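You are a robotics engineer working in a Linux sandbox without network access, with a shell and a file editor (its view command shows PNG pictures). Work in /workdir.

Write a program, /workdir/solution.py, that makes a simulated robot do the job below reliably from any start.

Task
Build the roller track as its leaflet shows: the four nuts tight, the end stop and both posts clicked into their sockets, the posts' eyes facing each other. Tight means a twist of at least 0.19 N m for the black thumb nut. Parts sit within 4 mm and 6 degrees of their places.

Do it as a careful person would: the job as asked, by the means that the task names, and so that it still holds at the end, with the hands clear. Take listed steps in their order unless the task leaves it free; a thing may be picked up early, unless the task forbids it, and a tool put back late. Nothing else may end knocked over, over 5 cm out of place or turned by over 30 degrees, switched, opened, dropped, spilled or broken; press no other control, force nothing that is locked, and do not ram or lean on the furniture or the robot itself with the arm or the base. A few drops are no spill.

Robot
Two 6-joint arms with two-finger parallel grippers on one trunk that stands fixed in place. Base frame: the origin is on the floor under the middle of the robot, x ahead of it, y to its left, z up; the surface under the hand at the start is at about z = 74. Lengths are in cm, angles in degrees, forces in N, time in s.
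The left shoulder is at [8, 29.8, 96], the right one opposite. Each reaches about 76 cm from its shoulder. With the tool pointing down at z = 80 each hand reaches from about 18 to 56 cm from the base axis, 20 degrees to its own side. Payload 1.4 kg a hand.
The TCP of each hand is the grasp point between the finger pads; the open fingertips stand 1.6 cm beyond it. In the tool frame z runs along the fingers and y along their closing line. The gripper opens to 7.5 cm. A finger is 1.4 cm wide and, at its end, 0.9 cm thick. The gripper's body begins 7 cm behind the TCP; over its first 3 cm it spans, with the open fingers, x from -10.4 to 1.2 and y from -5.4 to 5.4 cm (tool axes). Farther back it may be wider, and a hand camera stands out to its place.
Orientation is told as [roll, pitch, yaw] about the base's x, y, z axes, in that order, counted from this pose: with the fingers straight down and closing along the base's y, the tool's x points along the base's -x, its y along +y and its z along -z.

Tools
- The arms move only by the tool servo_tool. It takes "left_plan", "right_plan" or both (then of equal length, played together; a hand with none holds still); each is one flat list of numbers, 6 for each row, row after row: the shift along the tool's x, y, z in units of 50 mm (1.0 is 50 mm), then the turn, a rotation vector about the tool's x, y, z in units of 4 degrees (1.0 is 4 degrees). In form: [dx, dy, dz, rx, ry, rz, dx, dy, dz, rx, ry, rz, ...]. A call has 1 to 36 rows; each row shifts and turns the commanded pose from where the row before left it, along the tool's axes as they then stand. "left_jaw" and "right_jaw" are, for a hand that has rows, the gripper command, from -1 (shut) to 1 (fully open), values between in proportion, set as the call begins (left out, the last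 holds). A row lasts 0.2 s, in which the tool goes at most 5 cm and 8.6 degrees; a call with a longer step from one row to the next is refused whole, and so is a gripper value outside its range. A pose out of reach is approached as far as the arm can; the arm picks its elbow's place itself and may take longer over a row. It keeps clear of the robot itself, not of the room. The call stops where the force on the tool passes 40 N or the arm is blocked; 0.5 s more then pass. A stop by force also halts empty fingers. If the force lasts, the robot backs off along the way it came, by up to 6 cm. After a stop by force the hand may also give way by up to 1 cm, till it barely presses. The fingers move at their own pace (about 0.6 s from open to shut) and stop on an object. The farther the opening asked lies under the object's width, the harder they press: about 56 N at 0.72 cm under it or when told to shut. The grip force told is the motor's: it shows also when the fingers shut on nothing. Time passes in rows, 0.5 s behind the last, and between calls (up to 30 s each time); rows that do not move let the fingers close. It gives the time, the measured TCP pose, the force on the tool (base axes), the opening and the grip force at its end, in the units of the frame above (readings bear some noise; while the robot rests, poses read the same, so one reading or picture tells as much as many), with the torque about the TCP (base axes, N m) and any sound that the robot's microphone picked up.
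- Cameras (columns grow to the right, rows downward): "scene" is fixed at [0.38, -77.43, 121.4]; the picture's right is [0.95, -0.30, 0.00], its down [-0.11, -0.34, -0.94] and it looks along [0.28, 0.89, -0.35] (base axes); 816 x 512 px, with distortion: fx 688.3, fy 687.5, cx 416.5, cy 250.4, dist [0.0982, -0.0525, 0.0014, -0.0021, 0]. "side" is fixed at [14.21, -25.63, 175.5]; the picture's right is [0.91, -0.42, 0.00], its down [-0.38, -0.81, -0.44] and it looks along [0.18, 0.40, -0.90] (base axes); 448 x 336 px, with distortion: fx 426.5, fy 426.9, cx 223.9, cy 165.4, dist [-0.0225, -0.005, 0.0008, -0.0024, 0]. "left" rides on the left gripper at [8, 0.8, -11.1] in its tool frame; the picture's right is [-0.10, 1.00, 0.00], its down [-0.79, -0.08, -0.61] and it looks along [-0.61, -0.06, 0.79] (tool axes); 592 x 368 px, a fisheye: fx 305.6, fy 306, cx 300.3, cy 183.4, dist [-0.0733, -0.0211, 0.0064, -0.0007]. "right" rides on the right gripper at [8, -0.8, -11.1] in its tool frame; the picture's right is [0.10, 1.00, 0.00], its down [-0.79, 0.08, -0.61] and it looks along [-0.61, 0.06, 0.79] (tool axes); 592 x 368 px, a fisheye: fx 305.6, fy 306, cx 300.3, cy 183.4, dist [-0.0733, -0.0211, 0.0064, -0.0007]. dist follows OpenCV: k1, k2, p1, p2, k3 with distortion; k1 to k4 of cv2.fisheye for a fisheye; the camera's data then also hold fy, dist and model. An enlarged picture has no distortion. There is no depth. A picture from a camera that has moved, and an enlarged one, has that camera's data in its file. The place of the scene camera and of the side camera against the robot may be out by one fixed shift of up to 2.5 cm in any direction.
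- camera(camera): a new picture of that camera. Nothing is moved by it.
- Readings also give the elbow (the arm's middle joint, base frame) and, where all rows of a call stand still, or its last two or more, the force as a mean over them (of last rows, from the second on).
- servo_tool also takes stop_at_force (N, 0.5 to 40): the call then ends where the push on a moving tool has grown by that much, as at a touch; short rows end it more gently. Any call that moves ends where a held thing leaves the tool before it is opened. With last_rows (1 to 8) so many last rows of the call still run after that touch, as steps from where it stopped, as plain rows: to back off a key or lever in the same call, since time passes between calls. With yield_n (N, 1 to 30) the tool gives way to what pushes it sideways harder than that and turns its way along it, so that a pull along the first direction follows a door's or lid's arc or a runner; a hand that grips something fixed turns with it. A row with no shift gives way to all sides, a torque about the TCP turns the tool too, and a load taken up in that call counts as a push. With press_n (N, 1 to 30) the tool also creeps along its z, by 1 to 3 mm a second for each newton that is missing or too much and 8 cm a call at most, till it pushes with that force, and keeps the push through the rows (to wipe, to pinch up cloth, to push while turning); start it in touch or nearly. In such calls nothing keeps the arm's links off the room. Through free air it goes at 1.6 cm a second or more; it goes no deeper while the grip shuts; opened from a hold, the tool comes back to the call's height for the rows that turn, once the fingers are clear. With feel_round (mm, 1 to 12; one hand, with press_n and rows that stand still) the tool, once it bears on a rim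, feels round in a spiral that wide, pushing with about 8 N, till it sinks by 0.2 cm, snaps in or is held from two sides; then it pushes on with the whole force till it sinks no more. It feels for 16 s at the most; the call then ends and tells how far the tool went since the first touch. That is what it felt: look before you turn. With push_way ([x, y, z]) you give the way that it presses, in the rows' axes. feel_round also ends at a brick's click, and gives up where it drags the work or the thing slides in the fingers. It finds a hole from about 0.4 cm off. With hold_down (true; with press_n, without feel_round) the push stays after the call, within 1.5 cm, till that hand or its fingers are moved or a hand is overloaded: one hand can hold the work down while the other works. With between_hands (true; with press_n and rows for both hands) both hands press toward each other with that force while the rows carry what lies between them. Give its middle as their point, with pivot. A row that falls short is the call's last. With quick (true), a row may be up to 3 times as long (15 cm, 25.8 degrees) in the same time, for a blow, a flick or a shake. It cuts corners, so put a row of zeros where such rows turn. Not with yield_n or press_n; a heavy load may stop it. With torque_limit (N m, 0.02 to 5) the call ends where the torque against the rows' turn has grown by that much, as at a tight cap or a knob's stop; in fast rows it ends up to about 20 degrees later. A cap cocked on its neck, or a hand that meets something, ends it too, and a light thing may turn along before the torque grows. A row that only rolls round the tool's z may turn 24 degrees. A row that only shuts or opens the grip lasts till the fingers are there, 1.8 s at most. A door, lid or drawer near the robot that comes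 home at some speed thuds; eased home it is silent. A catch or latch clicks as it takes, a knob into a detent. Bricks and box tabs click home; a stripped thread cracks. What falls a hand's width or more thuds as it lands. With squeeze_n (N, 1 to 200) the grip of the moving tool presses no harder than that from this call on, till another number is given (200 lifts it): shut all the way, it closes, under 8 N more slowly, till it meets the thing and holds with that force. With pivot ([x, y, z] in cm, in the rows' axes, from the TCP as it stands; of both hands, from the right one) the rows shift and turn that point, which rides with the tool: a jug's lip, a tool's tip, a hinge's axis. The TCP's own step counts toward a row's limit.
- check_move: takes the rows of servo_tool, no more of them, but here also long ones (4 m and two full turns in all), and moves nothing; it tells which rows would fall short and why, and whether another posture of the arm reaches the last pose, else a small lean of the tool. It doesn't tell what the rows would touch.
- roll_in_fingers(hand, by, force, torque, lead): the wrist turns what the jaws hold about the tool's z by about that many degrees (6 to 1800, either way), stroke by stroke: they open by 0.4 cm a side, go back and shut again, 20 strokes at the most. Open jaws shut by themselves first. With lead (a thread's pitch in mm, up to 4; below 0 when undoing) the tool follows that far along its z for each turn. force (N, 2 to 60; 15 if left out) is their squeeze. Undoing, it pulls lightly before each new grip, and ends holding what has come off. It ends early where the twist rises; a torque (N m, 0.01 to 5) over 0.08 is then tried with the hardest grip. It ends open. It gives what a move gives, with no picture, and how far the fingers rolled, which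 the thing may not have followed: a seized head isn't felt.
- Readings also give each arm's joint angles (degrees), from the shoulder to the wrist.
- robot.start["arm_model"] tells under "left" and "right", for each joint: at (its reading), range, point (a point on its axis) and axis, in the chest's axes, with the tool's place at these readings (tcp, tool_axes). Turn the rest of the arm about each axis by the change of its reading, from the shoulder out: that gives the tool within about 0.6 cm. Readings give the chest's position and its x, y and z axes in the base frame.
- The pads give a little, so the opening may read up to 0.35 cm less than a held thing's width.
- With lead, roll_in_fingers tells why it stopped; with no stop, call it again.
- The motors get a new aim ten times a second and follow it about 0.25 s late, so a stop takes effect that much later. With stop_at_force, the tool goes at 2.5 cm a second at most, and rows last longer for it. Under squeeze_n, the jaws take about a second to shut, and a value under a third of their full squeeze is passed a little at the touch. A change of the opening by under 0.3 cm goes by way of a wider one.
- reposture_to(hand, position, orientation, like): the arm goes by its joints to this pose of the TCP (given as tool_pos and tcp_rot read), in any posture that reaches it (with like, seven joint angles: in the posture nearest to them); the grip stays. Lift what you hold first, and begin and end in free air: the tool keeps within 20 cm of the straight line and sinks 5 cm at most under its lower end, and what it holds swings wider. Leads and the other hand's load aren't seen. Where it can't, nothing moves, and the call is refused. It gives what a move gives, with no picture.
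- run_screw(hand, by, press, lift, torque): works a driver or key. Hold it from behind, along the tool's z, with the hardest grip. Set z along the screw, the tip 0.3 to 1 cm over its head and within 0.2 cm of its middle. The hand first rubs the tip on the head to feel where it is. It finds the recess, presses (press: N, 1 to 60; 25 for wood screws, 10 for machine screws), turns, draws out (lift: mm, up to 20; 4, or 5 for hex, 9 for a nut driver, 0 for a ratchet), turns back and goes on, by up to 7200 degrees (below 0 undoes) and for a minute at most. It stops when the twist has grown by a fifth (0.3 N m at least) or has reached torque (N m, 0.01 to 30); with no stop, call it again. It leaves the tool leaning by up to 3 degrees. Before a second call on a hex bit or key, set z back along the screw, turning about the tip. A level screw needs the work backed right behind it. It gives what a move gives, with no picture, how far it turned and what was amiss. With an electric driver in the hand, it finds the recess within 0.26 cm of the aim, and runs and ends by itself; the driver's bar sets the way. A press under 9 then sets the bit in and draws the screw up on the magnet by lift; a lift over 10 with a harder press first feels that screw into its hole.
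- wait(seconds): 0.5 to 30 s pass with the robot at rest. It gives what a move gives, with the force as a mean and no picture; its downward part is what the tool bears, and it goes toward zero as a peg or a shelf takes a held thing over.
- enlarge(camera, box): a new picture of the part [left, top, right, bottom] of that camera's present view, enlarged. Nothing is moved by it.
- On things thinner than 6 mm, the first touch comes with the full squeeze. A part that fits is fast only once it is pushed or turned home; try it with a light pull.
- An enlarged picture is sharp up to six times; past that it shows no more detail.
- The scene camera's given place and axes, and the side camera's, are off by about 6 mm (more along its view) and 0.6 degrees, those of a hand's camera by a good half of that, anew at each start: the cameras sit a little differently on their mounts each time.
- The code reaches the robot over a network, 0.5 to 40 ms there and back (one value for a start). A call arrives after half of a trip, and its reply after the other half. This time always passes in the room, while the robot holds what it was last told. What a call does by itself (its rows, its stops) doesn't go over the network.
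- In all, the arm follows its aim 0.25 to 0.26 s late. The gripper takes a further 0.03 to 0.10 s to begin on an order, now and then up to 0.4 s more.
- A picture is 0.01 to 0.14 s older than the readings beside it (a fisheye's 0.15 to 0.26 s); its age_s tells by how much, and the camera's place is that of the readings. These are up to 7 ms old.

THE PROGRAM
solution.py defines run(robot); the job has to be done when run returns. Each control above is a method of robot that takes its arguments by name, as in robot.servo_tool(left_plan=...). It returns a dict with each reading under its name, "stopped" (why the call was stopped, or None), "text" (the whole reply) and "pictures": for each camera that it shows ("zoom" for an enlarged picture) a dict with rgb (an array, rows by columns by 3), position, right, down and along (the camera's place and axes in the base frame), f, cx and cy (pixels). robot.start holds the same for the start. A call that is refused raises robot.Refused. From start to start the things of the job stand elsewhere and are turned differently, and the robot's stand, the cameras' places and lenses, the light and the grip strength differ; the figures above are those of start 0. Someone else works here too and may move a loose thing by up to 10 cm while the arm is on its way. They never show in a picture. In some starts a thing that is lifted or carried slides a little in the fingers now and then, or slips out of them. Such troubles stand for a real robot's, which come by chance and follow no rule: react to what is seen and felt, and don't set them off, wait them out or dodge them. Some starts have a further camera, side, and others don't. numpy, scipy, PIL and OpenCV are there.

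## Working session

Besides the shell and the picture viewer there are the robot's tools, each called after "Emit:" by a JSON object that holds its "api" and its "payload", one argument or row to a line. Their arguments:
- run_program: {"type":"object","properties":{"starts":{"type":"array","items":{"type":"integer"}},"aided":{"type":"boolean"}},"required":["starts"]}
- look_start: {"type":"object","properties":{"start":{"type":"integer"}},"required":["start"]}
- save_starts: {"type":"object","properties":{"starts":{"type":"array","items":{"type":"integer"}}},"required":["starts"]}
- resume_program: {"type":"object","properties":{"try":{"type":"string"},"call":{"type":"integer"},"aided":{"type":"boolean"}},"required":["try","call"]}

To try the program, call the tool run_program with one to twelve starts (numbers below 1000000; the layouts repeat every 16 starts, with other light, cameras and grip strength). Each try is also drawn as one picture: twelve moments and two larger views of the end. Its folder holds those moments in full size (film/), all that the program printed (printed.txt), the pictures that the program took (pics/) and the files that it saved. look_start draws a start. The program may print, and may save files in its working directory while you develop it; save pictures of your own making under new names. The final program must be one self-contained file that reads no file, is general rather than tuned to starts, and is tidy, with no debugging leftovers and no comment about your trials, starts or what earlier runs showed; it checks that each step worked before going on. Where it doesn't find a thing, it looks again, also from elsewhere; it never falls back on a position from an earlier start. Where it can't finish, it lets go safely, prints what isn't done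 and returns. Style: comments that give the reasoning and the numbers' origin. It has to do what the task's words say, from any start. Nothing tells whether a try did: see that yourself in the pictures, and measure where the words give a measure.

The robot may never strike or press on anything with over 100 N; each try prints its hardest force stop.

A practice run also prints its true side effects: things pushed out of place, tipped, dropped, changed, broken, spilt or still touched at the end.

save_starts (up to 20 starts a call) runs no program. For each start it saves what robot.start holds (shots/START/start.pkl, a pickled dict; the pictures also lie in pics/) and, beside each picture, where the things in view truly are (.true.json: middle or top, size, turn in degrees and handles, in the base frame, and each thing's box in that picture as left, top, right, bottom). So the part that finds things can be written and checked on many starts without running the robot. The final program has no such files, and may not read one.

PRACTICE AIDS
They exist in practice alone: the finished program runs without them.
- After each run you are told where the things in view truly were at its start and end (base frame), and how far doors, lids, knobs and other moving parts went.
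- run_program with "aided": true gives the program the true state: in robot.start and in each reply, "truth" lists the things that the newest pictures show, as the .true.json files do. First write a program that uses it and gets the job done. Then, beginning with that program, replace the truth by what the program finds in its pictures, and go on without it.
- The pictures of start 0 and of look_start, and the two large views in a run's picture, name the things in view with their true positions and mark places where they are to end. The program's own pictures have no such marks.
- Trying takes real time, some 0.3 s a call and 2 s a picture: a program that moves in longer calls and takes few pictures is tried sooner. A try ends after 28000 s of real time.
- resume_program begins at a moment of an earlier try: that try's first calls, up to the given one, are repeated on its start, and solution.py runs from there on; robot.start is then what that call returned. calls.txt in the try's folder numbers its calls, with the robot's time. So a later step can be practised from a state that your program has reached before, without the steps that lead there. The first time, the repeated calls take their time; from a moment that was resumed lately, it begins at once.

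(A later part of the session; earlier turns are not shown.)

```bash
cd /workdir && ls src tmp | head -80 && cat build.sh && wc -l src/*.py && grep -n "LOG\|CHECK\|HOOK\|COMPARE\|\.each" src/*.py | wc -l
```

```text
src:
10_geometry.py
20_models.py
30_vision.py
35_search.py
40_arm.py
50_survey.py
60_plan.py
70_hands.py
80_job.py

tmp:
a.txt
b.txt
ck
e1.py
e2.py
ed.py
fing.pkl
m.png
m1.png
m2.png
o.txt
pp_0.pkl
pp_1.pkl
pp_10.pkl
pp_11.pkl
pp_12.pkl
pp_13.pkl
pp_14.pkl
pp_15.pkl
pp_16.pkl
pp_2.pkl
pp_3.pkl
pp_4.pkl
pp_5.pkl
pp_6.pkl
pp_7.pkl
pp_8.pkl
pp_9.pkl
rec2.pkl
rec3.pkl
s_00.png
s_01.png
s_02.png
s_03.png
s_04.png
s_05.png
s_06.png
s_07.png
s_08.png
s_09.png
s_10.png
s_11.png
s_12.png
s_13.png
s_14.png
s_15.png
s_16.png
sight.pkl
solution_028.py
src_021
src_026
src_026b
src_028
src_031pre
src_032
src_034pre
src_035
src_before_hands
truth.pkl
#!/bin/bash
# build.sh [extra dev file...] : development build; build.sh final : the tidy program
cd /workdir
if [ "$1" = final ]; then cat src/*.py > solution.py; else
 (echo "import os; os.environ['OMP_NUM_THREADS']=os.environ['OPENBLAS_NUM_THREADS']='1'"; cat src/*.py dev/hooks.py "$@") > solution.py; fi
python3 -m py_compile solution.py
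   182 src/10_geometry.py
   167 src/20_models.py
   260 src/30_vision.py
   181 src/35_search.py
   267 src/40_arm.py
   326 src/50_survey.py
   540 src/60_plan.py
   417 src/70_hands.py
   119 src/80_job.py
  2459 total
40
```

```bash
cd /workdir && cat src/10_geometry.py src/20_models.py
```

```text
"""Builds the roller track: side plates, rollers, rails, nuts, end stop and posts, in the leaflet's order.

The arms read some degrees off, and the fits are a millimetre wide. So the hand cameras do the measuring: wire models
of the parts are fitted to the edges in their pictures. That first calibrates each arm, then finds each part just
before it is gripped, and last shows the held part and its seat in one picture, whatever the arm's error is.

Lengths are in cm, angles in degrees, poses are 4 x 4 matrices in the base frame unless they are named otherwise.
"""
import functools
import itertools

import cv2
import numpy as np
from scipy.optimize import least_squares
from scipy.spatial import ConvexHull
from scipy.spatial.transform import Rotation

TABLE = 74.0  # the surface's height, from the task


class Trouble(Exception):
    """A step did not work out; the text says what was seen or felt."""


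class Missing(Trouble):
    """A thing does not show from anywhere, so trying again is of no use."""


class Astray(Trouble):
    """A thing is not where it was thought to be."""

    def __init__(self, thing, what):
        super().__init__("the %s %s" % (thing.kind, what))
        self.thing = thing


# ---------------------------------------------------------------------------------------------------------- geometry

def shift(x=0.0, y=0.0, z=0.0):
    M = np.eye(4)
    M[:3, 3] = x, y, z
    return M


def turn(axis, degrees):
    M = np.eye(4)
    i, j = (axis + 1) % 3, (axis + 2) % 3
    M[i, i] = M[j, j] = np.cos(np.radians(degrees))
    M[j, i] = np.sin(np.radians(degrees))
    M[i, j] = -M[j, i]
    return M


def Rx(degrees):
    return turn(0, degrees)


def Ry(degrees):
    return turn(1, degrees)


def Rz(degrees):
    return turn(2, degrees)


def step(x):
    """The pose that shifts by x[:3] and turns by the rotation vector x[3:]."""
    M = shift(*x[:3])
    M[:3, :3] = cv2.Rodrigues(np.radians(np.asarray(x[3:], float)))[0]
    return M


def twist(M):
    """The inverse of step."""
    return np.r_[M[:3, 3], Rotation.from_matrix(M[:3, :3]).as_rotvec(degrees=True)]


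def inv(M):
    N = np.eye(4)
    N[:3, :3], N[:3, 3] = M[:3, :3].T, -M[:3, 3] @ M[:3, :3]
    return N


def apply(M, P):
    return np.asarray(P, float) @ M[:3, :3].T + M[:3, 3]


def norm(v):
    return np.sqrt(np.square(v).sum(-1))


def unit(v):
    return v / (norm(v)[..., None] + 1e-12)


def cross(a, b):
    return a[..., [1, 2, 0]] * b[..., [2, 0, 1]] - a[..., [2, 0, 1]] * b[..., [1, 2, 0]]


def heading(M):
    return np.degrees(np.arctan2(M[1, 0], M[0, 0]))


def tilt(M):
    return np.degrees(np.arccos(min(abs(M[2, 2]), 1.0)))


def level(M):
    """The upright frame at the place of M."""
    return shift(*M[:3, 3]) @ Rz(heading(M))


def first(items):
    return items[0]


def ramp(x, zero, one):
    return np.clip((x - zero) / (one - zero), 0, 1)


def box(x, y, z):
    return np.array(list(itertools.product(x, y, z)), float)


def drum(levels, sides=24):
    """Corners of a round body about z from (radius, height) pairs; its mean radius is the one given."""
    a = np.arange(sides) * 2 * np.pi / sides
    ring = np.c_[np.cos(a), np.sin(a)] * 2 / (1 + np.cos(np.pi / sides))
    return np.vstack([np.c_[r * ring, np.full(sides, z)] for r, z in levels])


class Solid:
    """A union of convex pieces, with the edges that a picture can show of it.

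    Each edge is (start, end, normal of one face, normal of the other). holes are rims in a level face. With
    grounded, edges on z = 0 are left out, because the contact shadow smears them.
    """

    def __init__(self, pieces, holes=(), grounded=False):
        planes, edges = [], []
        for V in pieces:
            hull = ConvexHull(V)
            faces = hull.equations
            planes.append(faces[np.unique(np.round(faces, 4), axis=0, return_index=True)[1]])
            edges += [[*V[np.delete(corners, k)], faces[i, :3], faces[j, :3]]
                      for i, corners in enumerate(hull.simplices) for k, j in enumerate(hull.neighbors[i])
                      if j > i and faces[i, :3] @ faces[j, :3] < 0.9999]
        self.planes, self.first = np.vstack(planes), np.cumsum([0] + [len(p) for p in planes[:-1]])
        self.corners = np.vstack(pieces)
        self.bounds = box(*zip(self.corners.min(0), self.corners.max(0)))
        self.middle = self.bounds.mean(0)
        self.radius = norm(self.corners - self.middle).max()
        points = np.vstack([np.linspace(a, b, 2 + int(norm(b - a) / 0.5)) for a, b, _, _ in edges])
        self.points = points[np.unique(np.round(points / 0.3), axis=0, return_index=True)[1]]
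        kept = []
        for a, b, m, n in edges:
            if grounded and max(a[2], b[2]) < 1e-3:
                continue
            # Where another piece covers either face, the edge is only a seam.
            P = a + np.linspace(0.0125, 0.9875, 40)[:, None] * (b - a)
            bare = np.minimum(self.gap(P + 0.01 * (m - unit(n - m * (m @ n)))),
                              self.gap(P + 0.01 * (n - unit(m - n * (m @ n))))) >= 0
            kept += [[a + (b - a) * i / 40, a + (b - a) * j / 40, m, n]
                     for i, j in np.flatnonzero(np.diff(np.r_[0, bare, 0])).reshape(-1, 2)]
        sharp = [m @ n < 0.85 for _, _, m, n in kept]  # blunter edges are facets of a round face
        kept += [[a, b] + 2 * [(0, 0, 1 if a[2] else -1)] for rim in holes for a, b in zip(rim, np.roll(rim, 1, 0))]
        self.edges = np.array(kept, float)
        self.sharp = np.array(sharp + [True] * (len(kept) - len(sharp)))

    def gap(self, P):
        """How far the points are outside; a little too small off the corners, negative inside."""
        return np.maximum.reduceat(P @ self.planes[:, :3].T + self.planes[:, 3], self.first, axis=1).min(1)

    def hides(self, P, eye, margin=0.0):
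        """Which of the lines from the points to the eye pass through the solid."""
        a = (P @ self.planes[:, :3].T + self.planes[:, 3] - margin).astype(np.float32)
        b = (self.planes[:, :3] @ eye + self.planes[:, 3] - margin).astype(np.float32)
        t = a / (a - b + 1e-9)
        enter, leave = np.where(a > 0, np.where(b > 0, 2, t), 0), np.where((a <= 0) & (b > 0), t, 1)
        return (np.maximum.reduceat(enter, self.first, axis=1) < np.minimum.reduceat(leave, self.first, axis=1)).any(1)


# ------------------------------------------------------------------------------------------------------------ models
# All sizes were measured by fitting these shapes to close pictures of the kit. The bed's frame has x along the track
# toward the red socket, y toward the white socket and z up from the table.

PITCH, GAUGE, STUD_X, SOCKET_Y = 3.6, 3.6, 10.8, 6.2
BED_TOP, SOCKET_TOP, PILLAR_TOP, RAIL_TOP, STUD_TOP = 1.0, 1.78, 5.6, 6.8, 7.8
NOTCHES = PITCH * np.arange(-2, 3)
SIGNS = (1, -1)


def pair(x):
    return -x, x


def bed_pieces():
    floor = BED_TOP - 0.05  # the board's rounded edge shows this much lower than its top
    pieces = [box(pair(12.5), pair(8), (0, floor))]
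    pillar = [np.vstack([box((10.03, 11.6), pair(0.89), (floor, 5.42)), box((10.17, 11.6), pair(0.89), [PILLAR_TOP])]),
              drum([(0.29, PILLAR_TOP), (0.29, STUD_TOP - 0.08), (0.21, STUD_TOP)], 16) + (STUD_X, 0, 0)]
    pillar += [np.vstack([box((9.2, 10.03), (s * 0.34, s * 0.89), (floor, 5.42)),
                          box((9.2, 10.17), (s * 0.51, s * 0.89), [PILLAR_TOP])]) for s in SIGNS]
    pieces += [P * (sx, 1, 1) + (0, sy * GAUGE, 0) for sx in SIGNS for sy in SIGNS for P in pillar]
    wall = np.vstack([box([r], pair(r), [z]) for r, z in
                      ((1.5, floor), (1.5, SOCKET_TOP), (1.23, SOCKET_TOP), (1.13, 1.63), (1.13, floor))])
    pieces += [apply(shift(*at) @ Rz(a), wall) for at in ((0, SOCKET_Y), (0, -SOCKET_Y), (STUD_X, 0))
               for a in (0, 90, 180, 270)]
    return pieces


def teeth(length, notch):
    """The x ranges between five notches of that half width."""
    cuts = [-length] + [x + s * notch for x in NOTCHES for s in (-1, 1)] + [length]
    return list(zip(cuts[::2], cuts[1::2]))


def plate_pieces():
    return [box(pair(9.9), pair(0.3), (0, 3.14))] + [
        np.vstack([box(a, pair(0.3), (3.14, 4.44)), box(b, pair(0.3), [4.6])])
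        for a, b in zip(teeth(9.9, 0.34), teeth(9.9, 0.49))]


def rack_pieces():
    return [box(pair(9.5), pair(4.2), (0, 0.75))] + [
        box((7 * sx, 9 * sx), (2.6 * sy + 0.45 * s, 2.6 * sy + 1.2 * s), (0.75, 2.18))
        for sx, sy, s in itertools.product(SIGNS, repeat=3)]


def tray_pieces():
    return [box(pair(9.4), pair(4.4), (0, 0.45))] + [
        box(x, (3.3 * s, 3.9 * s), (0.45, 2.5)) for x in teeth(9.0, 0.35) for s in SIGNS]


def roller_pieces():
    return [apply(Rx(90), P) for P in [drum([(0.88, -3.1), (1, -2.98), (1, 2.98), (0.88, 3.1)])] +
            [drum([(0.29, 3.1 * s), (0.29, 4.14 * s), (0.24, 4.19 * s)], 16) for s in SIGNS]]


def post_solid():
    """The eye looks along y."""
    return Solid([box(pair(1.1), pair(1.1), (0, 1.17)), box(pair(0.575), pair(0.575), (1.17, 6.25)),
                  box(pair(0.97), pair(0.76), (6.25, 8.36)),
                  apply(shift(z=7.32) @ Rx(-90), drum([(0.67, 0.76), (0.67, 1.16)]))])


def on_leaflet(up, along, out=(0,)):
    """Points on the leaning leaflet. Its frame lies under the last panel, the one with the track from above."""
    return apply(shift(-2.4, 0, 0.6) @ Ry(-60), box(up, along, out))


def leaflet_solid():
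    rims = [on_leaflet(up, along)[[0, 1, 3, 2]] for up, along in
            (((0.8, 27), (-6.4, 33.8)), ((0.8, 27), (7.0, 20.4)), ((9.5, 18.3), (-6.4, 33.8)), ((1.2, 8.1), pair(5.3)))]
    return Solid([on_leaflet((0, 31), (-7.3, 34.7), (-0.3, 0))], rims)


IN_RACK = [shift(0, 2.6 * s, 0.8) for s in SIGNS]
IN_TRAY = [shift(x, 0, 2.0) for x in NOTCHES]
SOLIDS = {
    "bed": Solid(bed_pieces(), grounded=True), "plate": Solid(plate_pieces()), "roller": Solid(roller_pieces()),
    "rack": Solid(rack_pieces(), grounded=True), "tray": Solid(tray_pieces(), grounded=True),
    "full rack": Solid(rack_pieces() + [apply(M, P) for M in IN_RACK for P in plate_pieces()], grounded=True),
    "full tray": Solid(tray_pieces() + [apply(M, roller_pieces()[0]) for M in IN_TRAY], grounded=True),
    "rail": Solid([box(pair(11.82), pair(0.8), (0, 1.16))],
                  [drum([(0.34, 1.16)], 16) + (s * STUD_X, 0, 0) for s in SIGNS]),
    "nut": Solid([drum([(1.2, 0.4), (1.2, 1.4)]), drum([(0.68, 0), (0.68, 0.4)], 16)],
                 [drum([(0.4, 1.4)], 16), drum([(0.34, 0)], 16)]),
    "stop": Solid([box(pair(1.1), pair(1.1), (0, 1.17)), box(pair(0.48), pair(2.2), (1.35, 6.85))]),
    "reflector": post_solid(), "sender": post_solid(), "leaflet": leaflet_solid(),
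    "stand": Solid([box((4, 16.4), pair(42), (78, 87))]),  # the front of the slab that bears the arms, in the base frame
    "panel": Solid([box((-17, 10), (0, 30), (0, 14))]),  # the neighbouring kit's patch panel, level with the leaflet
}
SOLIDS["lying plate"] = SOLIDS["plate"]
FLOORS = {"bed": BED_TOP - 0.05, "rack": 0.75, "tray": 0.45}
BARE = {"bed": Solid(bed_pieces()[1:]), "rack": Solid(rack_pieces()[1:]), "tray": Solid(tray_pieces()[1:])}  # without floors


def resting(kind, M):
    """The pose in which a part that is turned by M touches the table, its middle over the origin."""
    middle = np.array([0, 0, SOLIDS[kind].middle[2]])
    return shift(*-apply(M, middle)[:2], -apply(M, SOLIDS[kind].corners)[:, 2].min()) @ M


# The ways in which things lie still. A nut may fall on its rim or its top; a toppled part's foot props it up a little.
RESTS = {kind: [resting(kind, M) for M in (np.eye(4), *falls)] for kind, falls in {
    **dict.fromkeys(("bed", "rack", "tray", "plate", "roller", "rail"), ()),
    "nut": (Ry(90), Ry(180)), "stop": (Ry(96), Rx(90)), "reflector": [Ry(91)], "sender": [Ry(91)]}.items()}

# The gripper in the tool frame. A finger is a wedge that flares away from the camera; its inner face is at y = 0.
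TIP = 1.6
FINGER_OUTLINE = np.array([  # as the hand camera sees it: outer edge, tip, and the far edge of the inner face
    [0.53, 2.4, -5.18], [0.51, 0.77, -1.26], [0.5, 0.36, 1.08], [0.53, 0.25, 1.47], [0.48, 0.04, 1.43],
    [-0.46, -0.01, 1.47], [-1.77, 0.0, 0.16], [-2.98, 0.08, -1.19], [-4.75, 0.2, -3.17]])


def finger_solids(levels):
    """Both fingers from cross sections (z, x near the camera, far x, thickness)."""
    cuts = [box((near, far), (0, thick), [z]) for z, near, far, thick in levels]
    return [Solid([np.vstack(two) * (1, s, 1) for two in zip(cuts, cuts[1:])]) for s in SIGNS]


SEEN_FINGERS = finger_solids([(1.47, 0.53, -0.5, 0.28), (-1.26, 0.53, -3.1, 0.78), (-7, 0.6, -8.5, 3.2)])
SOLID_FINGERS = finger_solids([(TIP, 0.7, -0.7, 0.9), (-1.2, 0.7, -4.1, 1), (-4, 0.8, -7.3, 2), (-7, 1.2, -10.4, 2.6)])
PALM = Solid([box((-10.4, 1.6), pair(6), (-10, -7)), box((-10, 0), pair(4), (-20, -10))])
CAMERA = Solid([apply(shift(8, 0, -11.1) @ Ry(-37.6), box(pair(1.4), pair(2.2), (-3.2, 0.1)))])
GUARD = Solid([box((-10.6, 1.4), pair(5), (-10, -2.4))])  # what the robot keeps clear of its stand, as check_move tells


def gripper(tool, width, fingers):
    return [(f, tool @ shift(y=s * width / 2)) for f, s in zip(fingers, SIGNS)] + [(PALM, tool)]


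class Thing:
    """A thing on the table, or in a holder (bed, rack, tray or arm) with which it moves; local is its pose in that."""

    def __init__(self, kind, local, holder=None, solid=None):
        self.kind, self.local, self.holder, self.solid = kind, local, holder, solid or SOLIDS[kind]

    def put(self, pose, holder):
        self.local, self.holder = inv(holder.pose) @ pose if holder else pose, holder

    @property
    def pose(self):
        return self.holder.pose @ self.local if self.holder else self.local

    @property
    def middle(self):
        return apply(self.pose, self.solid.middle)

    @property
    def bounds(self):
        return apply(self.pose, self.solid.bounds)

    @property
    def heights(self):
        return apply(self.pose, self.solid.corners)[:, 2] - TABLE

    @property
    def floor(self):
        """How high over the table a holder's floor is."""
        return self.pose[2, 3] - TABLE + FLOORS[self.kind]

    def covers(self, P, gap=0.0):
        """Which places lie within gap of it, seen from above."""
        sides = ConvexHull(apply(self.pose, self.solid.corners)[:, :2]).equations
        return (P[..., :2] @ sides[:, :2].T + sides[:, 2]).max(-1) <= gap
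```

```bash
cd /workdir && cat src/30_vision.py src/35_search.py
```

```text
# ------------------------------------------------------------------------------------------------------------- vision

HUES = {  # middle and half width of the hue, least saturation
    "red": (0, 17, 0.4), "blue": (218, 20, 0.4), "green": (143, 25, 0.35), "yellow": (50, 12, 0.5), "wood": (34, 13, 0.25)}
PAINT = {"roller": "green", "rail": "yellow", "stop": "red", "sender": "blue"}


class View:
    """An enlarged hand-camera picture. Its pose follows the arm's calibration, also a later one."""

    def __init__(self, arm, picture):
        self.arm, self.rgb = arm, picture["rgb"]
        self.width = max(arm.width, arm.span if arm.held else 0)  # the fingers give round a load
        self.read = joints(shift(*-arm.told_base) @ picture_pose(picture) @ inv(arm.told_mount)) + arm.lash
        self.f, self.centre = picture["f"], np.array([picture["cx"], picture["cy"]]) - 0.5
        self.size = np.array(self.rgb.shape[1::-1])
        lab = cv2.GaussianBlur(cv2.cvtColor(self.rgb.astype(np.float32) / 255, cv2.COLOR_RGB2Lab), (0, 0), 0.6)
        self.lab = (100 * lab).astype(np.int16)  # whole hundredths take half the memory
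        self.maps, self.outlines, self.fix = {}, {}, np.eye(4)
        self.beside = []  # the other hand's solids, with their poses

    @property
    def tool(self):
        return self.fix @ self.arm.forward(self.read + self.arm.offsets)

    @property
    def pose(self):
        return self.tool @ self.arm.mount

    def project(self, Q):
        return Q[..., :2] / np.maximum(Q[..., 2:], 1e-3) * self.f + self.centre

    def profiles(self, px, normal, reach):
        """Lab colours across the picture's edges, a pixel apart and averaged a little along them."""
        across = np.arange(-reach, reach + 1)[:, None] * normal[:, None]
        return sum(sample(self.lab, (px + k * normal[:, ::-1] * (1, -1))[:, None] + across) / 300 for k in (-1.7, 0, 1.7))

    def colour(self, name):
        """How well each pixel has the colour, from 0 to 255; "open" marks those that the gripper does not hide."""
        if "open" not in self.maps:
            self.sort_colours()
        if name == "busy" and name not in self.maps:
            reach = int(self.f / 25) | 1  # the width of a post's stem, seen from afar
            self.maps[name] = cv2.dilate(self.edges()[0], np.ones((reach, reach), np.uint8))
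        return 255 - self.maps[name[4:]] if name.startswith("not ") else self.maps[name]

    def sort_colours(self):
        free = np.full(self.rgb.shape[:2], 255, np.uint8)
        for solid, M in gripper(np.eye(4), self.width, SEEN_FINGERS):
            Q = apply(inv(self.arm.mount) @ M, solid.points)
            cv2.fillConvexPoly(free, cv2.convexHull(self.project(Q[Q[:, 2] > 1.5]).astype(np.int32)), 0)
        rgb = cv2.GaussianBlur(self.rgb, (0, 0), 0.8).astype(np.float32) + 4
        self.white = self.arm.white
        if self.white is None:
            # The table is grey, so in a wide view the commonest tint near grey is that of the light and the camera.
            some = rgb[::6, ::6][free[::6, ::6] > 0]
            tints, tint = np.log(some / some.mean(1, keepdims=True)), np.zeros(3)
            for width in (0.3, 0.2, 0.12, 0.08):
                grey = np.exp(-0.5 * (norm(tints - tint) / width) ** 2) * some.mean(1)
                tint = grey @ tints / (grey.sum() + 1e-6)
            self.white = np.exp(tint) * np.percentile(some.mean(1)[grey >= np.median(grey)], 80)
        hue, saturation, value = cv2.split(cv2.cvtColor((rgb / self.white).astype(np.float32), cv2.COLOR_RGB2HSV))
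        maps = {key: ramp(abs((hue - middle + 180) % 360 - 180), half + 4, half - 4) * ramp(saturation, least - 0.1, least + 0.1)
                for key, (middle, half, least) in HUES.items()}
        maps["dark"] = ramp(value, 0.8, 0.55) * ramp(saturation, 0.45, 0.3)
        maps["lighter"] = 1 - 0.6 * maps["dark"]  # asks little, as shadows and the bench's edge are dark too
        maps["black"] = ramp(value, 0.5, 0.3) * ramp(saturation, 0.6, 0.4)
        maps["pale"] = ramp(value, 0.3, 0.5) * ramp(saturation, 0.3, 0.18)
        self.maps.update({key: (255 * m).astype(np.uint8) for key, m in maps.items()}, open=free)

    def edges(self):
        """How clear an edge each pixel has, and across which direction, in steps of 1/256 of a half turn."""
        if "edges" not in self.maps:
            lab = cv2.GaussianBlur(self.lab.astype(np.float32) / 100, (0, 0), 0.7)
            dx, dy = (cv2.Sobel(lab, cv2.CV_32F, i, 1 - i) / 8 for i in (1, 0))
            xx, yy, xy = (dx * dx).sum(2), (dy * dy).sum(2), (dx * dy).sum(2)
            self.maps["edges"] = ((255 * (xx + yy) / (xx + yy + 1)).astype(np.uint8),
                                  (np.arctan2(2 * xy, xx - yy) * 128 / np.pi % 256).astype(np.uint8))
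        return self.maps["edges"]


def sample(image, px):
    return cv2.remap(image, px.astype(np.float32), None, cv2.INTER_LINEAR, borderMode=cv2.BORDER_REPLICATE)


def outline(view, camera, thing, M, blockers, spacing):
    """Points on the edges that the view shows of a thing at M, in its frame: places, directions and ways out of it."""
    N = inv(camera) @ M
    eye, E = inv(N)[:3, 3], thing.solid.edges
    front = np.einsum("ek,efk->fe", eye - E[:, 0], E[:, 2:]) > 0
    rim = front[0] ^ front[1]
    drawn = rim | thing.solid.sharp & front[0]
    E, rim = E[drawn], rim[drawn]
    ends = apply(N, E[:, :2])
    ends[..., 2] = np.maximum(ends[..., 2], 2)
    length = np.minimum(norm(view.project(ends[:, 0]) - view.project(ends[:, 1])), 3000)
    count = np.diff(np.r_[0, np.round(np.cumsum(length) / spacing)]).astype(int)
    e = np.repeat(np.arange(len(E)), count)
    t = (np.arange(len(e)) - np.repeat(np.cumsum(count) - count, count) + 0.5) / count[e]
    P = E[e, 0] + t[:, None] * (E[e, 1] - E[e, 0])
    Q = apply(N, P)
    px = view.project(Q)
    ok = (Q[:, 2] > 2) & (px > 3).all(1) & (px < view.size - 4).all(1)
    P, e = P[ok], e[ok]
    for other, W, margin in [(thing.solid, M, 0)] + blockers:
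        back = inv(W)
        A, source = apply(back @ M, P + 0.02 * (E[e, 2] + E[e, 3])), apply(back, camera[:3, 3])
        way = other.middle - source
        near = np.flatnonzero(way @ way - (unit(A - source) @ way) ** 2 < (other.radius + 0.2) ** 2)
        if len(near):
            gone = near[other.hides(A[near], source, margin)]
            P, e = np.delete(P, gone, 0), np.delete(e, gone)
    return P, unit(E[e, 1] - E[e, 0]), (E[e, 2] + E[e, 3]) * rim[e, None]


class Match:
    """The four strongest picture edges beside each point of some moved things' outlines, up to reach cm away."""

    def __init__(self, view, things, move, reach, others):
        camera, poses, spacing = view.pose, [move @ thing.pose for thing in things], 5 if reach < 0.3 else 9
        self.view, self.from_base, outlines, blockers = view, inv(camera), [], None
        for thing, M in zip(things, poses):
            # Working out what is hidden takes most of the time, and it changes little while the thing stays near.
            corners, known = apply(self.from_base @ M, thing.solid.bounds), view.outlines.get((thing, spacing))
            if not known or norm(corners - known[0]).max() > 0.05 + 2 * reach:
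                blockers = blockers or ([(t.solid, W, 0.04) for t, W in zip(things, poses)] + [(t.solid, t.pose, 0.04) for t in others]
                                        + [(s, W, 0.03) for s, W in gripper(view.tool, view.width, SEEN_FINGERS) + view.beside])
                known = view.outlines[thing, spacing] = corners, *outline(
                    view, camera, thing, M, [b for b in blockers if b[1] is not M], spacing)
            outlines.append((apply(M, known[1]), known[2] @ M[:3, :3].T, known[3] @ M[:3, :3].T))
        self.P, along, out = map(np.vstack, zip(*outlines))
        if not len(self.P):
            return
        Q = apply(self.from_base, self.P)
        self.px = view.project(Q)
        self.normal = unit(view.project(apply(self.from_base, self.P + 0.01 * along)) - self.px)[:, ::-1] * (1, -1)
        self.scale = view.f / np.median(Q[:, 2])
        self.reach = np.clip(reach * self.scale, 2.5, 40)
        r = int(np.ceil(self.reach))
        colours = view.profiles(self.px, self.normal, r + 2)
        slope = norm(colours[:, 2:] - colours[:, :-2]) / 2
        a, b, c = slope[:, :-2], slope[:, 1:-1], slope[:, 2:]
        peaks = np.where((b > a) & (b >= c), b, 0)
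        best = np.argsort(-peaks, axis=1)[:, :4]
        fraction = np.clip((a - c) / np.minimum(2 * (a - 2 * b + c), -1e-6), -0.5, 0.5)
        self.offset = best - r + np.take_along_axis(fraction, best, 1)
        peaks = np.take_along_axis(peaks, best, 1)
        # One Lab unit a pixel is about what stands out from the grain.
        self.strength = peaks ** 2 / (peaks ** 2 + 1) * np.sqrt(peaks / (peaks[:, :1] + 1e-6))
        # An edge of a painted part counts little unless it has that colour on its inner side, or on both sides.
        side = np.sum((view.project(apply(self.from_base, self.P + 0.01 * out)) - self.px) * self.normal, 1)
        inner = (0.5 + np.sign(side.round(6)) / 2)[:, None]
        kinds = np.repeat([thing.kind for thing in things], [len(P) for P, _, _ in outlines])
        for kind in set(kinds) & set(PAINT):
            before, after = (sample(view.colour(PAINT[kind]), self.px[:, None] + (self.offset + k)[..., None] *
                                    self.normal[:, None]) / 255 for k in (-3, 3))
            self.strength[kinds == kind] *= (0.3 + 0.7 * (inner * before + (1 - inner) * after))[kinds == kind]

    def weigh(self, move, sigma):
        Q = apply(self.from_base @ move, self.P)
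        miss = self.offset - np.sum((self.view.project(Q) - self.px) * self.normal, 1)[:, None]
        return Q, miss, self.strength * np.exp(-0.5 * (miss / sigma) ** 2)

    def hits(self, move):
        """How well each point lies on an edge. Edges are rounded by some 0.03 cm, which close up is over a pixel."""
        return self.weigh(move, max(1, 0.035 * self.scale))[2].max(1)

    def equations(self, move, frame, sigma):
        """Normal equations for a further step in the given frame."""
        Q, miss, w = self.weigh(move, sigma)
        total = w.sum(1)
        miss = (w * miss).sum(1) / (total + 1e-9)
        w = total / (total + 0.15) / (2 * max(sigma, 1)) ** 2  # halved, as neighbouring points err together
        N = self.from_base @ frame
        g = np.c_[self.normal, -np.sum(self.normal * Q[:, :2], 1) / Q[:, 2]] * self.view.f / Q[:, 2:] @ N[:3, :3]
        J = np.hstack([g, np.radians(cross(apply(inv(N), Q), g))])
        return J.T @ (J * w[:, None]), J.T @ (w * miss)


class Fit:
    """Moves some things, as one, onto the edges in the views; pose is where the first of them comes to lie.

    doubt holds the standard errors of their places in cm and degrees, along and about the axes of frame (the first
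    thing's upright frame if none is given), and x a first step. score is the share of the outline that ends on edges.
    """

    def __init__(self, things, views, doubt, reaches=(0.5, 0.2, 0.08), others=(), frame=None, x=np.zeros(6)):
        frame = level(things[0].pose) if frame is None else frame
        prior, others = np.diag(1 / np.square(doubt)), [thing for thing in others if thing not in things]
        for reach in reaches:
            begun = frame @ step(x)
            matches = [m for m in (Match(view, things, begun @ inv(frame), reach, others) for view in views) if len(m.P)]
            for share in np.geomspace(0.5, 0.2, 6):
                F, H, g = frame @ step(x), prior.copy(), -prior @ x
                for m in matches:
                    h, b = m.equations(F @ inv(begun), F, max(share * m.reach, 0.8))
                    H, g = H + h, g + b
                x = twist(step(x) @ step(1.3 * np.linalg.solve(H, g)))  # reweighting converges slowly, so overshoot
        self.move, self.x, self.information = frame @ step(x) @ inv(frame), x, H - prior
        self.pose = self.move @ things[0].pose
        hits = [m.hits(frame @ step(x) @ inv(begun)) for m in matches]
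        self.each = np.array([(h.mean(), len(h)) for h in hits]).ravel()
        self.count = sum(map(len, hits))
        self.score = sum(h.sum() for h in hits) / (self.count + 5)


def spread(a, b, reach):
    """First steps for a fit: a grid of three by three along two axes."""
    return [reach * (i * np.eye(6)[a] + j * np.eye(6)[b]) for i in (0, -1, 1) for j in (0, -1, 1)]


def best_fit(things, views, doubt, starts, others, frame=None, reach=0.5):
    """Tries a fit from several first steps, since parallel edges and shadows offer false ones."""
    rough = [Fit(things, views, doubt, (reach, 0.6 * reach), others, frame, np.asarray(x, float)) for x in starts]
    rough.sort(key=lambda fit: -fit.score)
    fits = [Fit(things, views, doubt, (0.2, 0.08), others, frame, fit.x) for fit in rough[:2]]
    return max(fits, key=lambda fit: fit.score)


def finger_outline(view, mount):
    """Pixels on both fingers' silhouettes, with their outward normals."""
    counts = (16, 12, 6, 3, 0, 6, 10, 10)
    P, D = np.array([(a + (i + 0.5) / n * (b - a), unit(b - a))
                     for a, b, n in zip(FINGER_OUTLINE, FINGER_OUTLINE[1:], counts) for i in range(n)]).swapaxes(0, 1)
    P = np.vstack([(P + (0, view.width / 2, 0)) * (1, s, 1) for s in SIGNS])
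    D = np.vstack([D * (s, 1, s) for s in SIGNS])
    px = view.project(apply(inv(mount), P))
    return px, unit(view.project(apply(inv(mount), P + 0.01 * D)) - px)[:, ::-1] * (-1, 1)


def find_mount(arm, views):
    """The camera's pose in the tool frame, from pictures of the dark fingers at two openings."""
    shifts = box(range(-90, 91, 3), range(-90, 91, 3), [0])[:, :2]
    score = 0
    for view in views:
        slope = np.stack(np.gradient(cv2.GaussianBlur(view.lab[..., 0] / 100, (0, 0), 3))[::-1], -1)
        px, normal = finger_outline(view, arm.told_mount)
        at = np.clip(np.round(px + shifts[:, None]), 0, view.size - 1).astype(int)
        score += np.clip(np.sum(slope[at[..., 1], at[..., 0]] * normal, -1), 0, 3).mean(1)
    x = np.r_[-shifts[score.argmax()] / views[0].f * 13, 0, 0, 0, 0]  # the fingers are some 13 cm from the camera
    doubt = np.repeat([0.4, 0.25], 3)  # how differently the cameras sit on their mounts
    for reach in (20, 10, 5, 3):
        seen = []
        for view in views:
            px, normal = finger_outline(view, arm.told_mount @ step(x))
            light = view.profiles(px, normal, reach + 2)[..., 0]
            slope = (light[:, 2:] - light[:, :-2]) / 2
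            k = slope[:, 1:-1].argmax(1)
            a, b, c = (slope[np.arange(len(k)), k + i] for i in range(3))
            offset = k - reach + np.clip((a - c) / np.minimum(2 * (a - 2 * b + c), -1e-6), -0.5, 0.5)
            ok = (b > 2) & (px > 5).all(1) & (px < view.size - 6).all(1)
            seen.append((view, ok, normal, px + offset[:, None] * normal))
        result = least_squares(lambda x: np.concatenate(
            [np.sum((finger_outline(view, arm.told_mount @ step(x))[0] - px) * normal, 1)[ok]
             for view, ok, normal, px in seen] + [x / doubt]), x, loss="soft_l1", max_nfev=12)
        x = result.x
    # The outline has 252 points in the two pictures; a true fit has most of them within a pixel.
    return arm.told_mount @ step(x) if np.sum(abs(result.fun) < 1) > 130 else None


# ------------------------------------------------------------------------------------------------------------- search

def column(*heights):
    return box([0], [0], heights)


# For each kind: the turn after which it looks the same, the grid step of a search, and points that have a colour seen
# from any side ("not" for those beside it that must not have it). The first group lies about the upright axis.
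LOOKS = {
    "bed": (360, 1.0, [("dark", box((-2, 2), (-2, 2), [1])), ("dark", box((-7, -3.5, 3.5, 7), (-6, 0, 6), [1])),
                       ("red", box((9.5, 12.1), pair(1.3), [1.7])), ("blue", box(pair(1.3), (-7.5, -4.9), [1.7]))]),
    "full tray": (180, 0.7, [("green", column(2)), ("green", box(NOTCHES, (-2.3, 0, 2.3), [2])),
                             ("wood", box((-8.5, -5.4, -1.8, 1.8, 5.4, 8.5), pair(3.6), [2.2]))]),
    "full rack": (180, 0.7, [("wood", column(0.75)), ("wood", box((-8.5, -4, 0, 4, 8.5), (-3.5, 0, 3.5), [0.75])),
                             ("not wood", np.vstack([box(pair(12), (-3, 0, 3), [0]), box((-6, 0, 6), pair(7), [0])]))]),
    "tray": (180, 0.7, [("wood", column(0.45)), ("wood", box((-8.5, -5.4, -1.8, 1.8, 5.4, 8.5), pair(3.6), [2.2]))]),
    "leaflet": (80, 0.7, [("green", on_leaflet([4.7], (-0.5, 0, 0.5))), ("yellow", on_leaflet((3.1, 6.3), (-3, 0, 3))),
                          ("not dark", on_leaflet((1.6, 10.5, 20), (8, 19, 22, 33)))]),
    "plate": (180, 0.5, [("busy", column(4.2)), ("busy", box(NOTCHES, [0], [4.2])),
                         ("pale", box((-9, -5.4, -1.8, 1.8, 5.4, 9), [0], (2, 4.4)))]),
    "lying plate": (360, 0.5, [("busy", column(3.6)), ("busy", box(NOTCHES, [0], [3.6])), ("busy", box(pair(9.9), [0], (1, 3.5))),
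                               ("pale", box((-9, -5.4, -1.8, 1.8, 5.4, 9), [0], (1, 3.8))), ("not busy", box(NOTCHES, [0], [1.6]))]),
    "rail": (180, 0.5, [("yellow", column(0.6)), ("yellow", box((-11.4, -8, -4, 4, 8, 11.4), pair(0.4), [0.6])),
                        ("not yellow", box((-14.5, -12.9, 12.9, 14.5), [0], [0.5])),
                        ("not yellow", box((-8, 0, 8), pair(1.9), [0.6]))]),
    "roller": (180, 0.5, [("green", column(0)), ("green", box(pair(0.5), (-2.5, 0, 2.5), [0])),
                          ("not green", box([0], pair(4), [0]))]),
    "nut": (0, 0.4, [("dark", drum([(0.6, 0.9)], 6)), ("lighter", drum([(2.1, 0.8)], 10))]),
    "perched nut": (0, 0.4, [("dark", drum([(0.6, 0.9)], 6)), ("busy", drum([(1.1, 0.9)], 8))]),
    "stop": (180, 0.5, [("red", column(0.6, 2, 4, 6.3)), ("red", box([0], pair(1.7), (2, 4, 6.3)))]),
    "sender": (90, 0.5, [("blue", column(0.6, 2, 3.5, 5, 6.6, 7.8))]),
    "reflector": (90, 0.4, [("busy", column(0.6, 3, 5, 7.5)), ("pale", column(0.6, 2, 3.5, 5, 6.6, 7.8))]),
}
LOOKS["rack"] = LOOKS["full rack"]


def least_score(kind):
    """Half the score of a true fit. A roller's is low, as its round ends show few edges."""
    return 0.25 if kind == "roller" else 0.38


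def guise(kind, M):
    """The name of a thing's looks at a pose. On the black bed a nut stands out by its edges alone."""
    return "perched nut" if kind == "nut" and 0.35 < Thing(kind, M).heights.min() < 3 else kind


def lookup(view, Q):
    """Rows and columns of points in the camera's frame, and which of them the picture shows."""
    px = view.project(Q) + 0.5
    x, y = np.moveaxis(np.clip(px, 0, view.size - 1).astype(np.int32), -1, 0)
    return (y, x), (Q[..., 2] > 2) & (px > 0).all(-1) & (px < view.size).all(-1) & (view.colour("open")[y, x] > 0)


def placed(N, P):
    """The points P under each of the poses N."""
    return np.einsum("kij,nj->kni", N[:, :3, :3], P, optimize=True) + N[:, None, :3, 3]


def colour_score(groups, poses, views, spread=0.0, unseen=0.2):
    """For each pose, how well the marks have their colours, forgiving spread cm; a hidden group scores unseen."""
    score = 1.0
    for name, P in groups:
        total, count = 0.0, 0.0
        for view in views:
            Q = placed(inv(view.pose) @ poses, P)
            at, seen = lookup(view, Q)
            if seen.any():
                size = 2 * int(spread * view.f / np.median(Q[seen, 2])) + 1
                image = cv2.dilate(view.colour(name), np.ones((size, size), np.uint8))
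                total, count = total + (image[at] / 255 * seen).mean(1), count + seen.mean(1)
        score = score * (total + 0.1 * unseen) / (count + 0.1)
    return score * np.ones(len(poses))


def edge_score(solid, poses, views, spread):
    """For each pose, how much better the pictures' edges agree with the solid's than with edges across them."""
    lengths = norm(solid.edges[:, 1] - solid.edges[:, 0]) * solid.sharp
    at = np.linspace(0, lengths.sum(), 122)[1:-1]
    e = np.searchsorted(np.cumsum(lengths), at)
    a, b, m, n = solid.edges[e].swapaxes(0, 1)
    P = b + unit(a - b) * (np.cumsum(lengths)[e] - at)[:, None]
    total, count = 0.0, 20.0
    for view in views:
        N = inv(view.pose) @ poses
        Q = placed(N, P)
        (y, x), seen = lookup(view, Q)
        if seen.any():
            rays = -np.einsum("kij,ki->kj", N[:, :3, :3], N[:, :3, 3])[:, None] - P
            seen &= np.maximum(np.sum(rays * m, -1), np.sum(rays * n, -1)) > 0
            along = view.project(placed(N, P + 0.05 * unit(b - a))) - view.project(Q)
            k = np.round(np.arctan2(along[..., 0], -along[..., 1]) * 8 / np.pi).astype(int) % 8
            size = 2 * int(spread * view.f / np.median(Q[..., 2]).clip(8) + 0.5) + 1
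            clear, across = view.edges()
            maps = np.array([cv2.dilate(clear * (across - np.uint8((32 * i - 25) % 256) < 51), np.ones((size, size), np.uint8))
                             for i in range(8)])
            total = total + ((maps[k, y, x] / 255 - maps[(k + 4) % 8, y, x] / 510) * seen).sum(1)
            count = count + seen.sum(1)
    return total / count * np.ones(len(poses))


def candidates(kind, views, allowed, count, rest=np.eye(4), spread=0.0):
    """The likeliest poses of a thing that rests on the table where the function allowed says so, best first."""
    period, grid, groups = LOOKS[guise(kind, shift(z=TABLE) @ rest)]
    solid, period = SOLIDS[kind], period if tilt(rest) < 1 else 360
    cells = box(np.arange(18, 85, grid), np.arange(-50, 60, grid), [TABLE])  # what the arms reach, and the leaflet
    cells = cells[allowed(cells)]
    poses = np.tile(rest, (len(cells), 1, 1))
    poses[:, :3, 3] += cells
    name, P = groups[0]
    out = norm(apply(rest, P)[:, :2])
    score = colour_score([(name, P[out < out.min() + 0.6])], poses, views, spread)
    cells = cells[np.argsort(-score)[:min(np.sum(score > 0.3), 6000)]]
    if not len(cells):
        return []
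    span = norm(apply(rest, solid.corners)[:, :2]).max()
    turns = np.linspace(0, period, int(np.radians(period) * span / grid / 1.2) + 1, endpoint=False)
    best, scores = np.zeros((0, 4, 4)), np.zeros(0)
    for angle in turns:
        poses = np.tile(Rz(angle) @ rest, (len(cells), 1, 1))
        poses[:, :3, 3] += cells
        best, scores = np.r_[best, poses], np.r_[scores, colour_score(groups, poses, views, spread)]
        keep = np.argsort(-scores)[:400 if kind in PAINT or span > 5 else 6000]  # small grey things are told by edges
        best, scores = best[keep], scores[keep]
    scores *= np.concatenate([edge_score(solid, best[i:i + 1000], views, 0.55 * grid + spread)
                              for i in range(0, len(best), 1000)]).clip(0.01)
    found = []
    while len(found) < count and scores.max() > 0:
        found.append(best[scores.argmax()])
        scores[norm(best[:, :3, 3] - found[-1][:3, 3]) < min(span, 2.0) + 0.2] = 0
    return found


def lengthwise(rail, view, others):
    """How far a rail's colour lies along its length from where it is thought to be, which its long edges cannot tell."""
    marks, steps = box(np.arange(-24, 24, 0.25), [0], [0.55]), np.arange(-12, 12.1, 0.25)
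    P, eye = apply(rail.pose, marks), view.pose[:3, 3]
    at, seen = lookup(view, apply(inv(view.pose), P))
    for other in others:
        seen &= ~other.solid.hides(apply(inv(other.pose), P), apply(inv(other.pose), eye), 0.3)
    yellow, eye = (view.colour("yellow")[at] / 255 - 0.5) / 2 * seen, apply(inv(rail.pose), eye)
    gains = np.array([yellow @ rail.solid.hides(marks - (x, 0, 0), eye - (x, 0, 0)) for x in steps])
    gains -= gains[steps == 0]  # in cm of the line that come to have the right colour
    best = np.argmax(gains - abs(steps) / 5)
    LOG("lengthwise", steps[best], gains[best]) if steps[best] else 0
    return steps[best] if gains[best] > 0.8 else 0


def shown(view, solid, M):
    """The share of a solid that lies in the picture and clear of the gripper."""
    return lookup(view, apply(inv(view.pose) @ M, solid.points))[1].mean()


def vouch(kind, views, guess, others):
    """Fits a candidate in each view that shows it, as the views disagree by millimetres. Gives a score and a pose."""
    solid, looks, fits, hits = SOLIDS[kind], guise(kind, guess), [], []
    for view in views:
        if shown(view, solid, guess) > 0.4:
            fits.append(Fit([Thing(kind, guess)], [view], (0.4, 0.4, 0.05, 0.2, 0.2, 15), (0.6, 0.3, 0.12), others))
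            colour = colour_score(LOOKS[looks][2], fits[-1].pose[None], [view], unseen=1)[0]
            hits.append(fits[-1].score * fits[-1].count * min((2 if kind in PAINT else 1.25) * colour, 1))
    return (sum(hits) / (sum(f.count for f in fits) + 10), fits[np.argmax(hits)].pose) if fits else (0.0, guess)


def eye_forward(post, views, others):
    """The post's pose with its eye along y: of its four quarter turns, that with most of the eye's colour in place."""
    marks = apply(shift(0, 1.18, 7.32) @ Rx(90), drum([(0.2, 0), (0.45, 0)], 8))
    marks = np.vstack([marks, apply(shift(0, 0.98, 7.32) @ Rx(90), drum([(0.7, 0)], 16))])
    colour, poses, votes = "red" if post.kind == "reflector" else "black", [post.pose @ Rz(90 * k) for k in range(4)], []
    for M in poses:
        votes.append(0.0)
        for view in views:
            if shown(view, post.solid, M) > 0.4:
                W = Fit([Thing(post.kind, M)], [view], (0.3, 0.3, 0.05, 0.2, 0.2, 4), (0.4, 0.15), others).pose
                Q = apply(inv(view.pose) @ W, marks)
                at, seen = lookup(view, Q)
                seen &= ~post.solid.hides(marks, apply(inv(W), view.pose[:3, 3]))
                votes[-1] += np.sum((view.colour(colour)[at] / 255 - 0.3) * seen * view.f / Q[:, 2])
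    LOG("eye", post.kind, np.array(votes).round())
    return poses[np.argmax(votes)]
```

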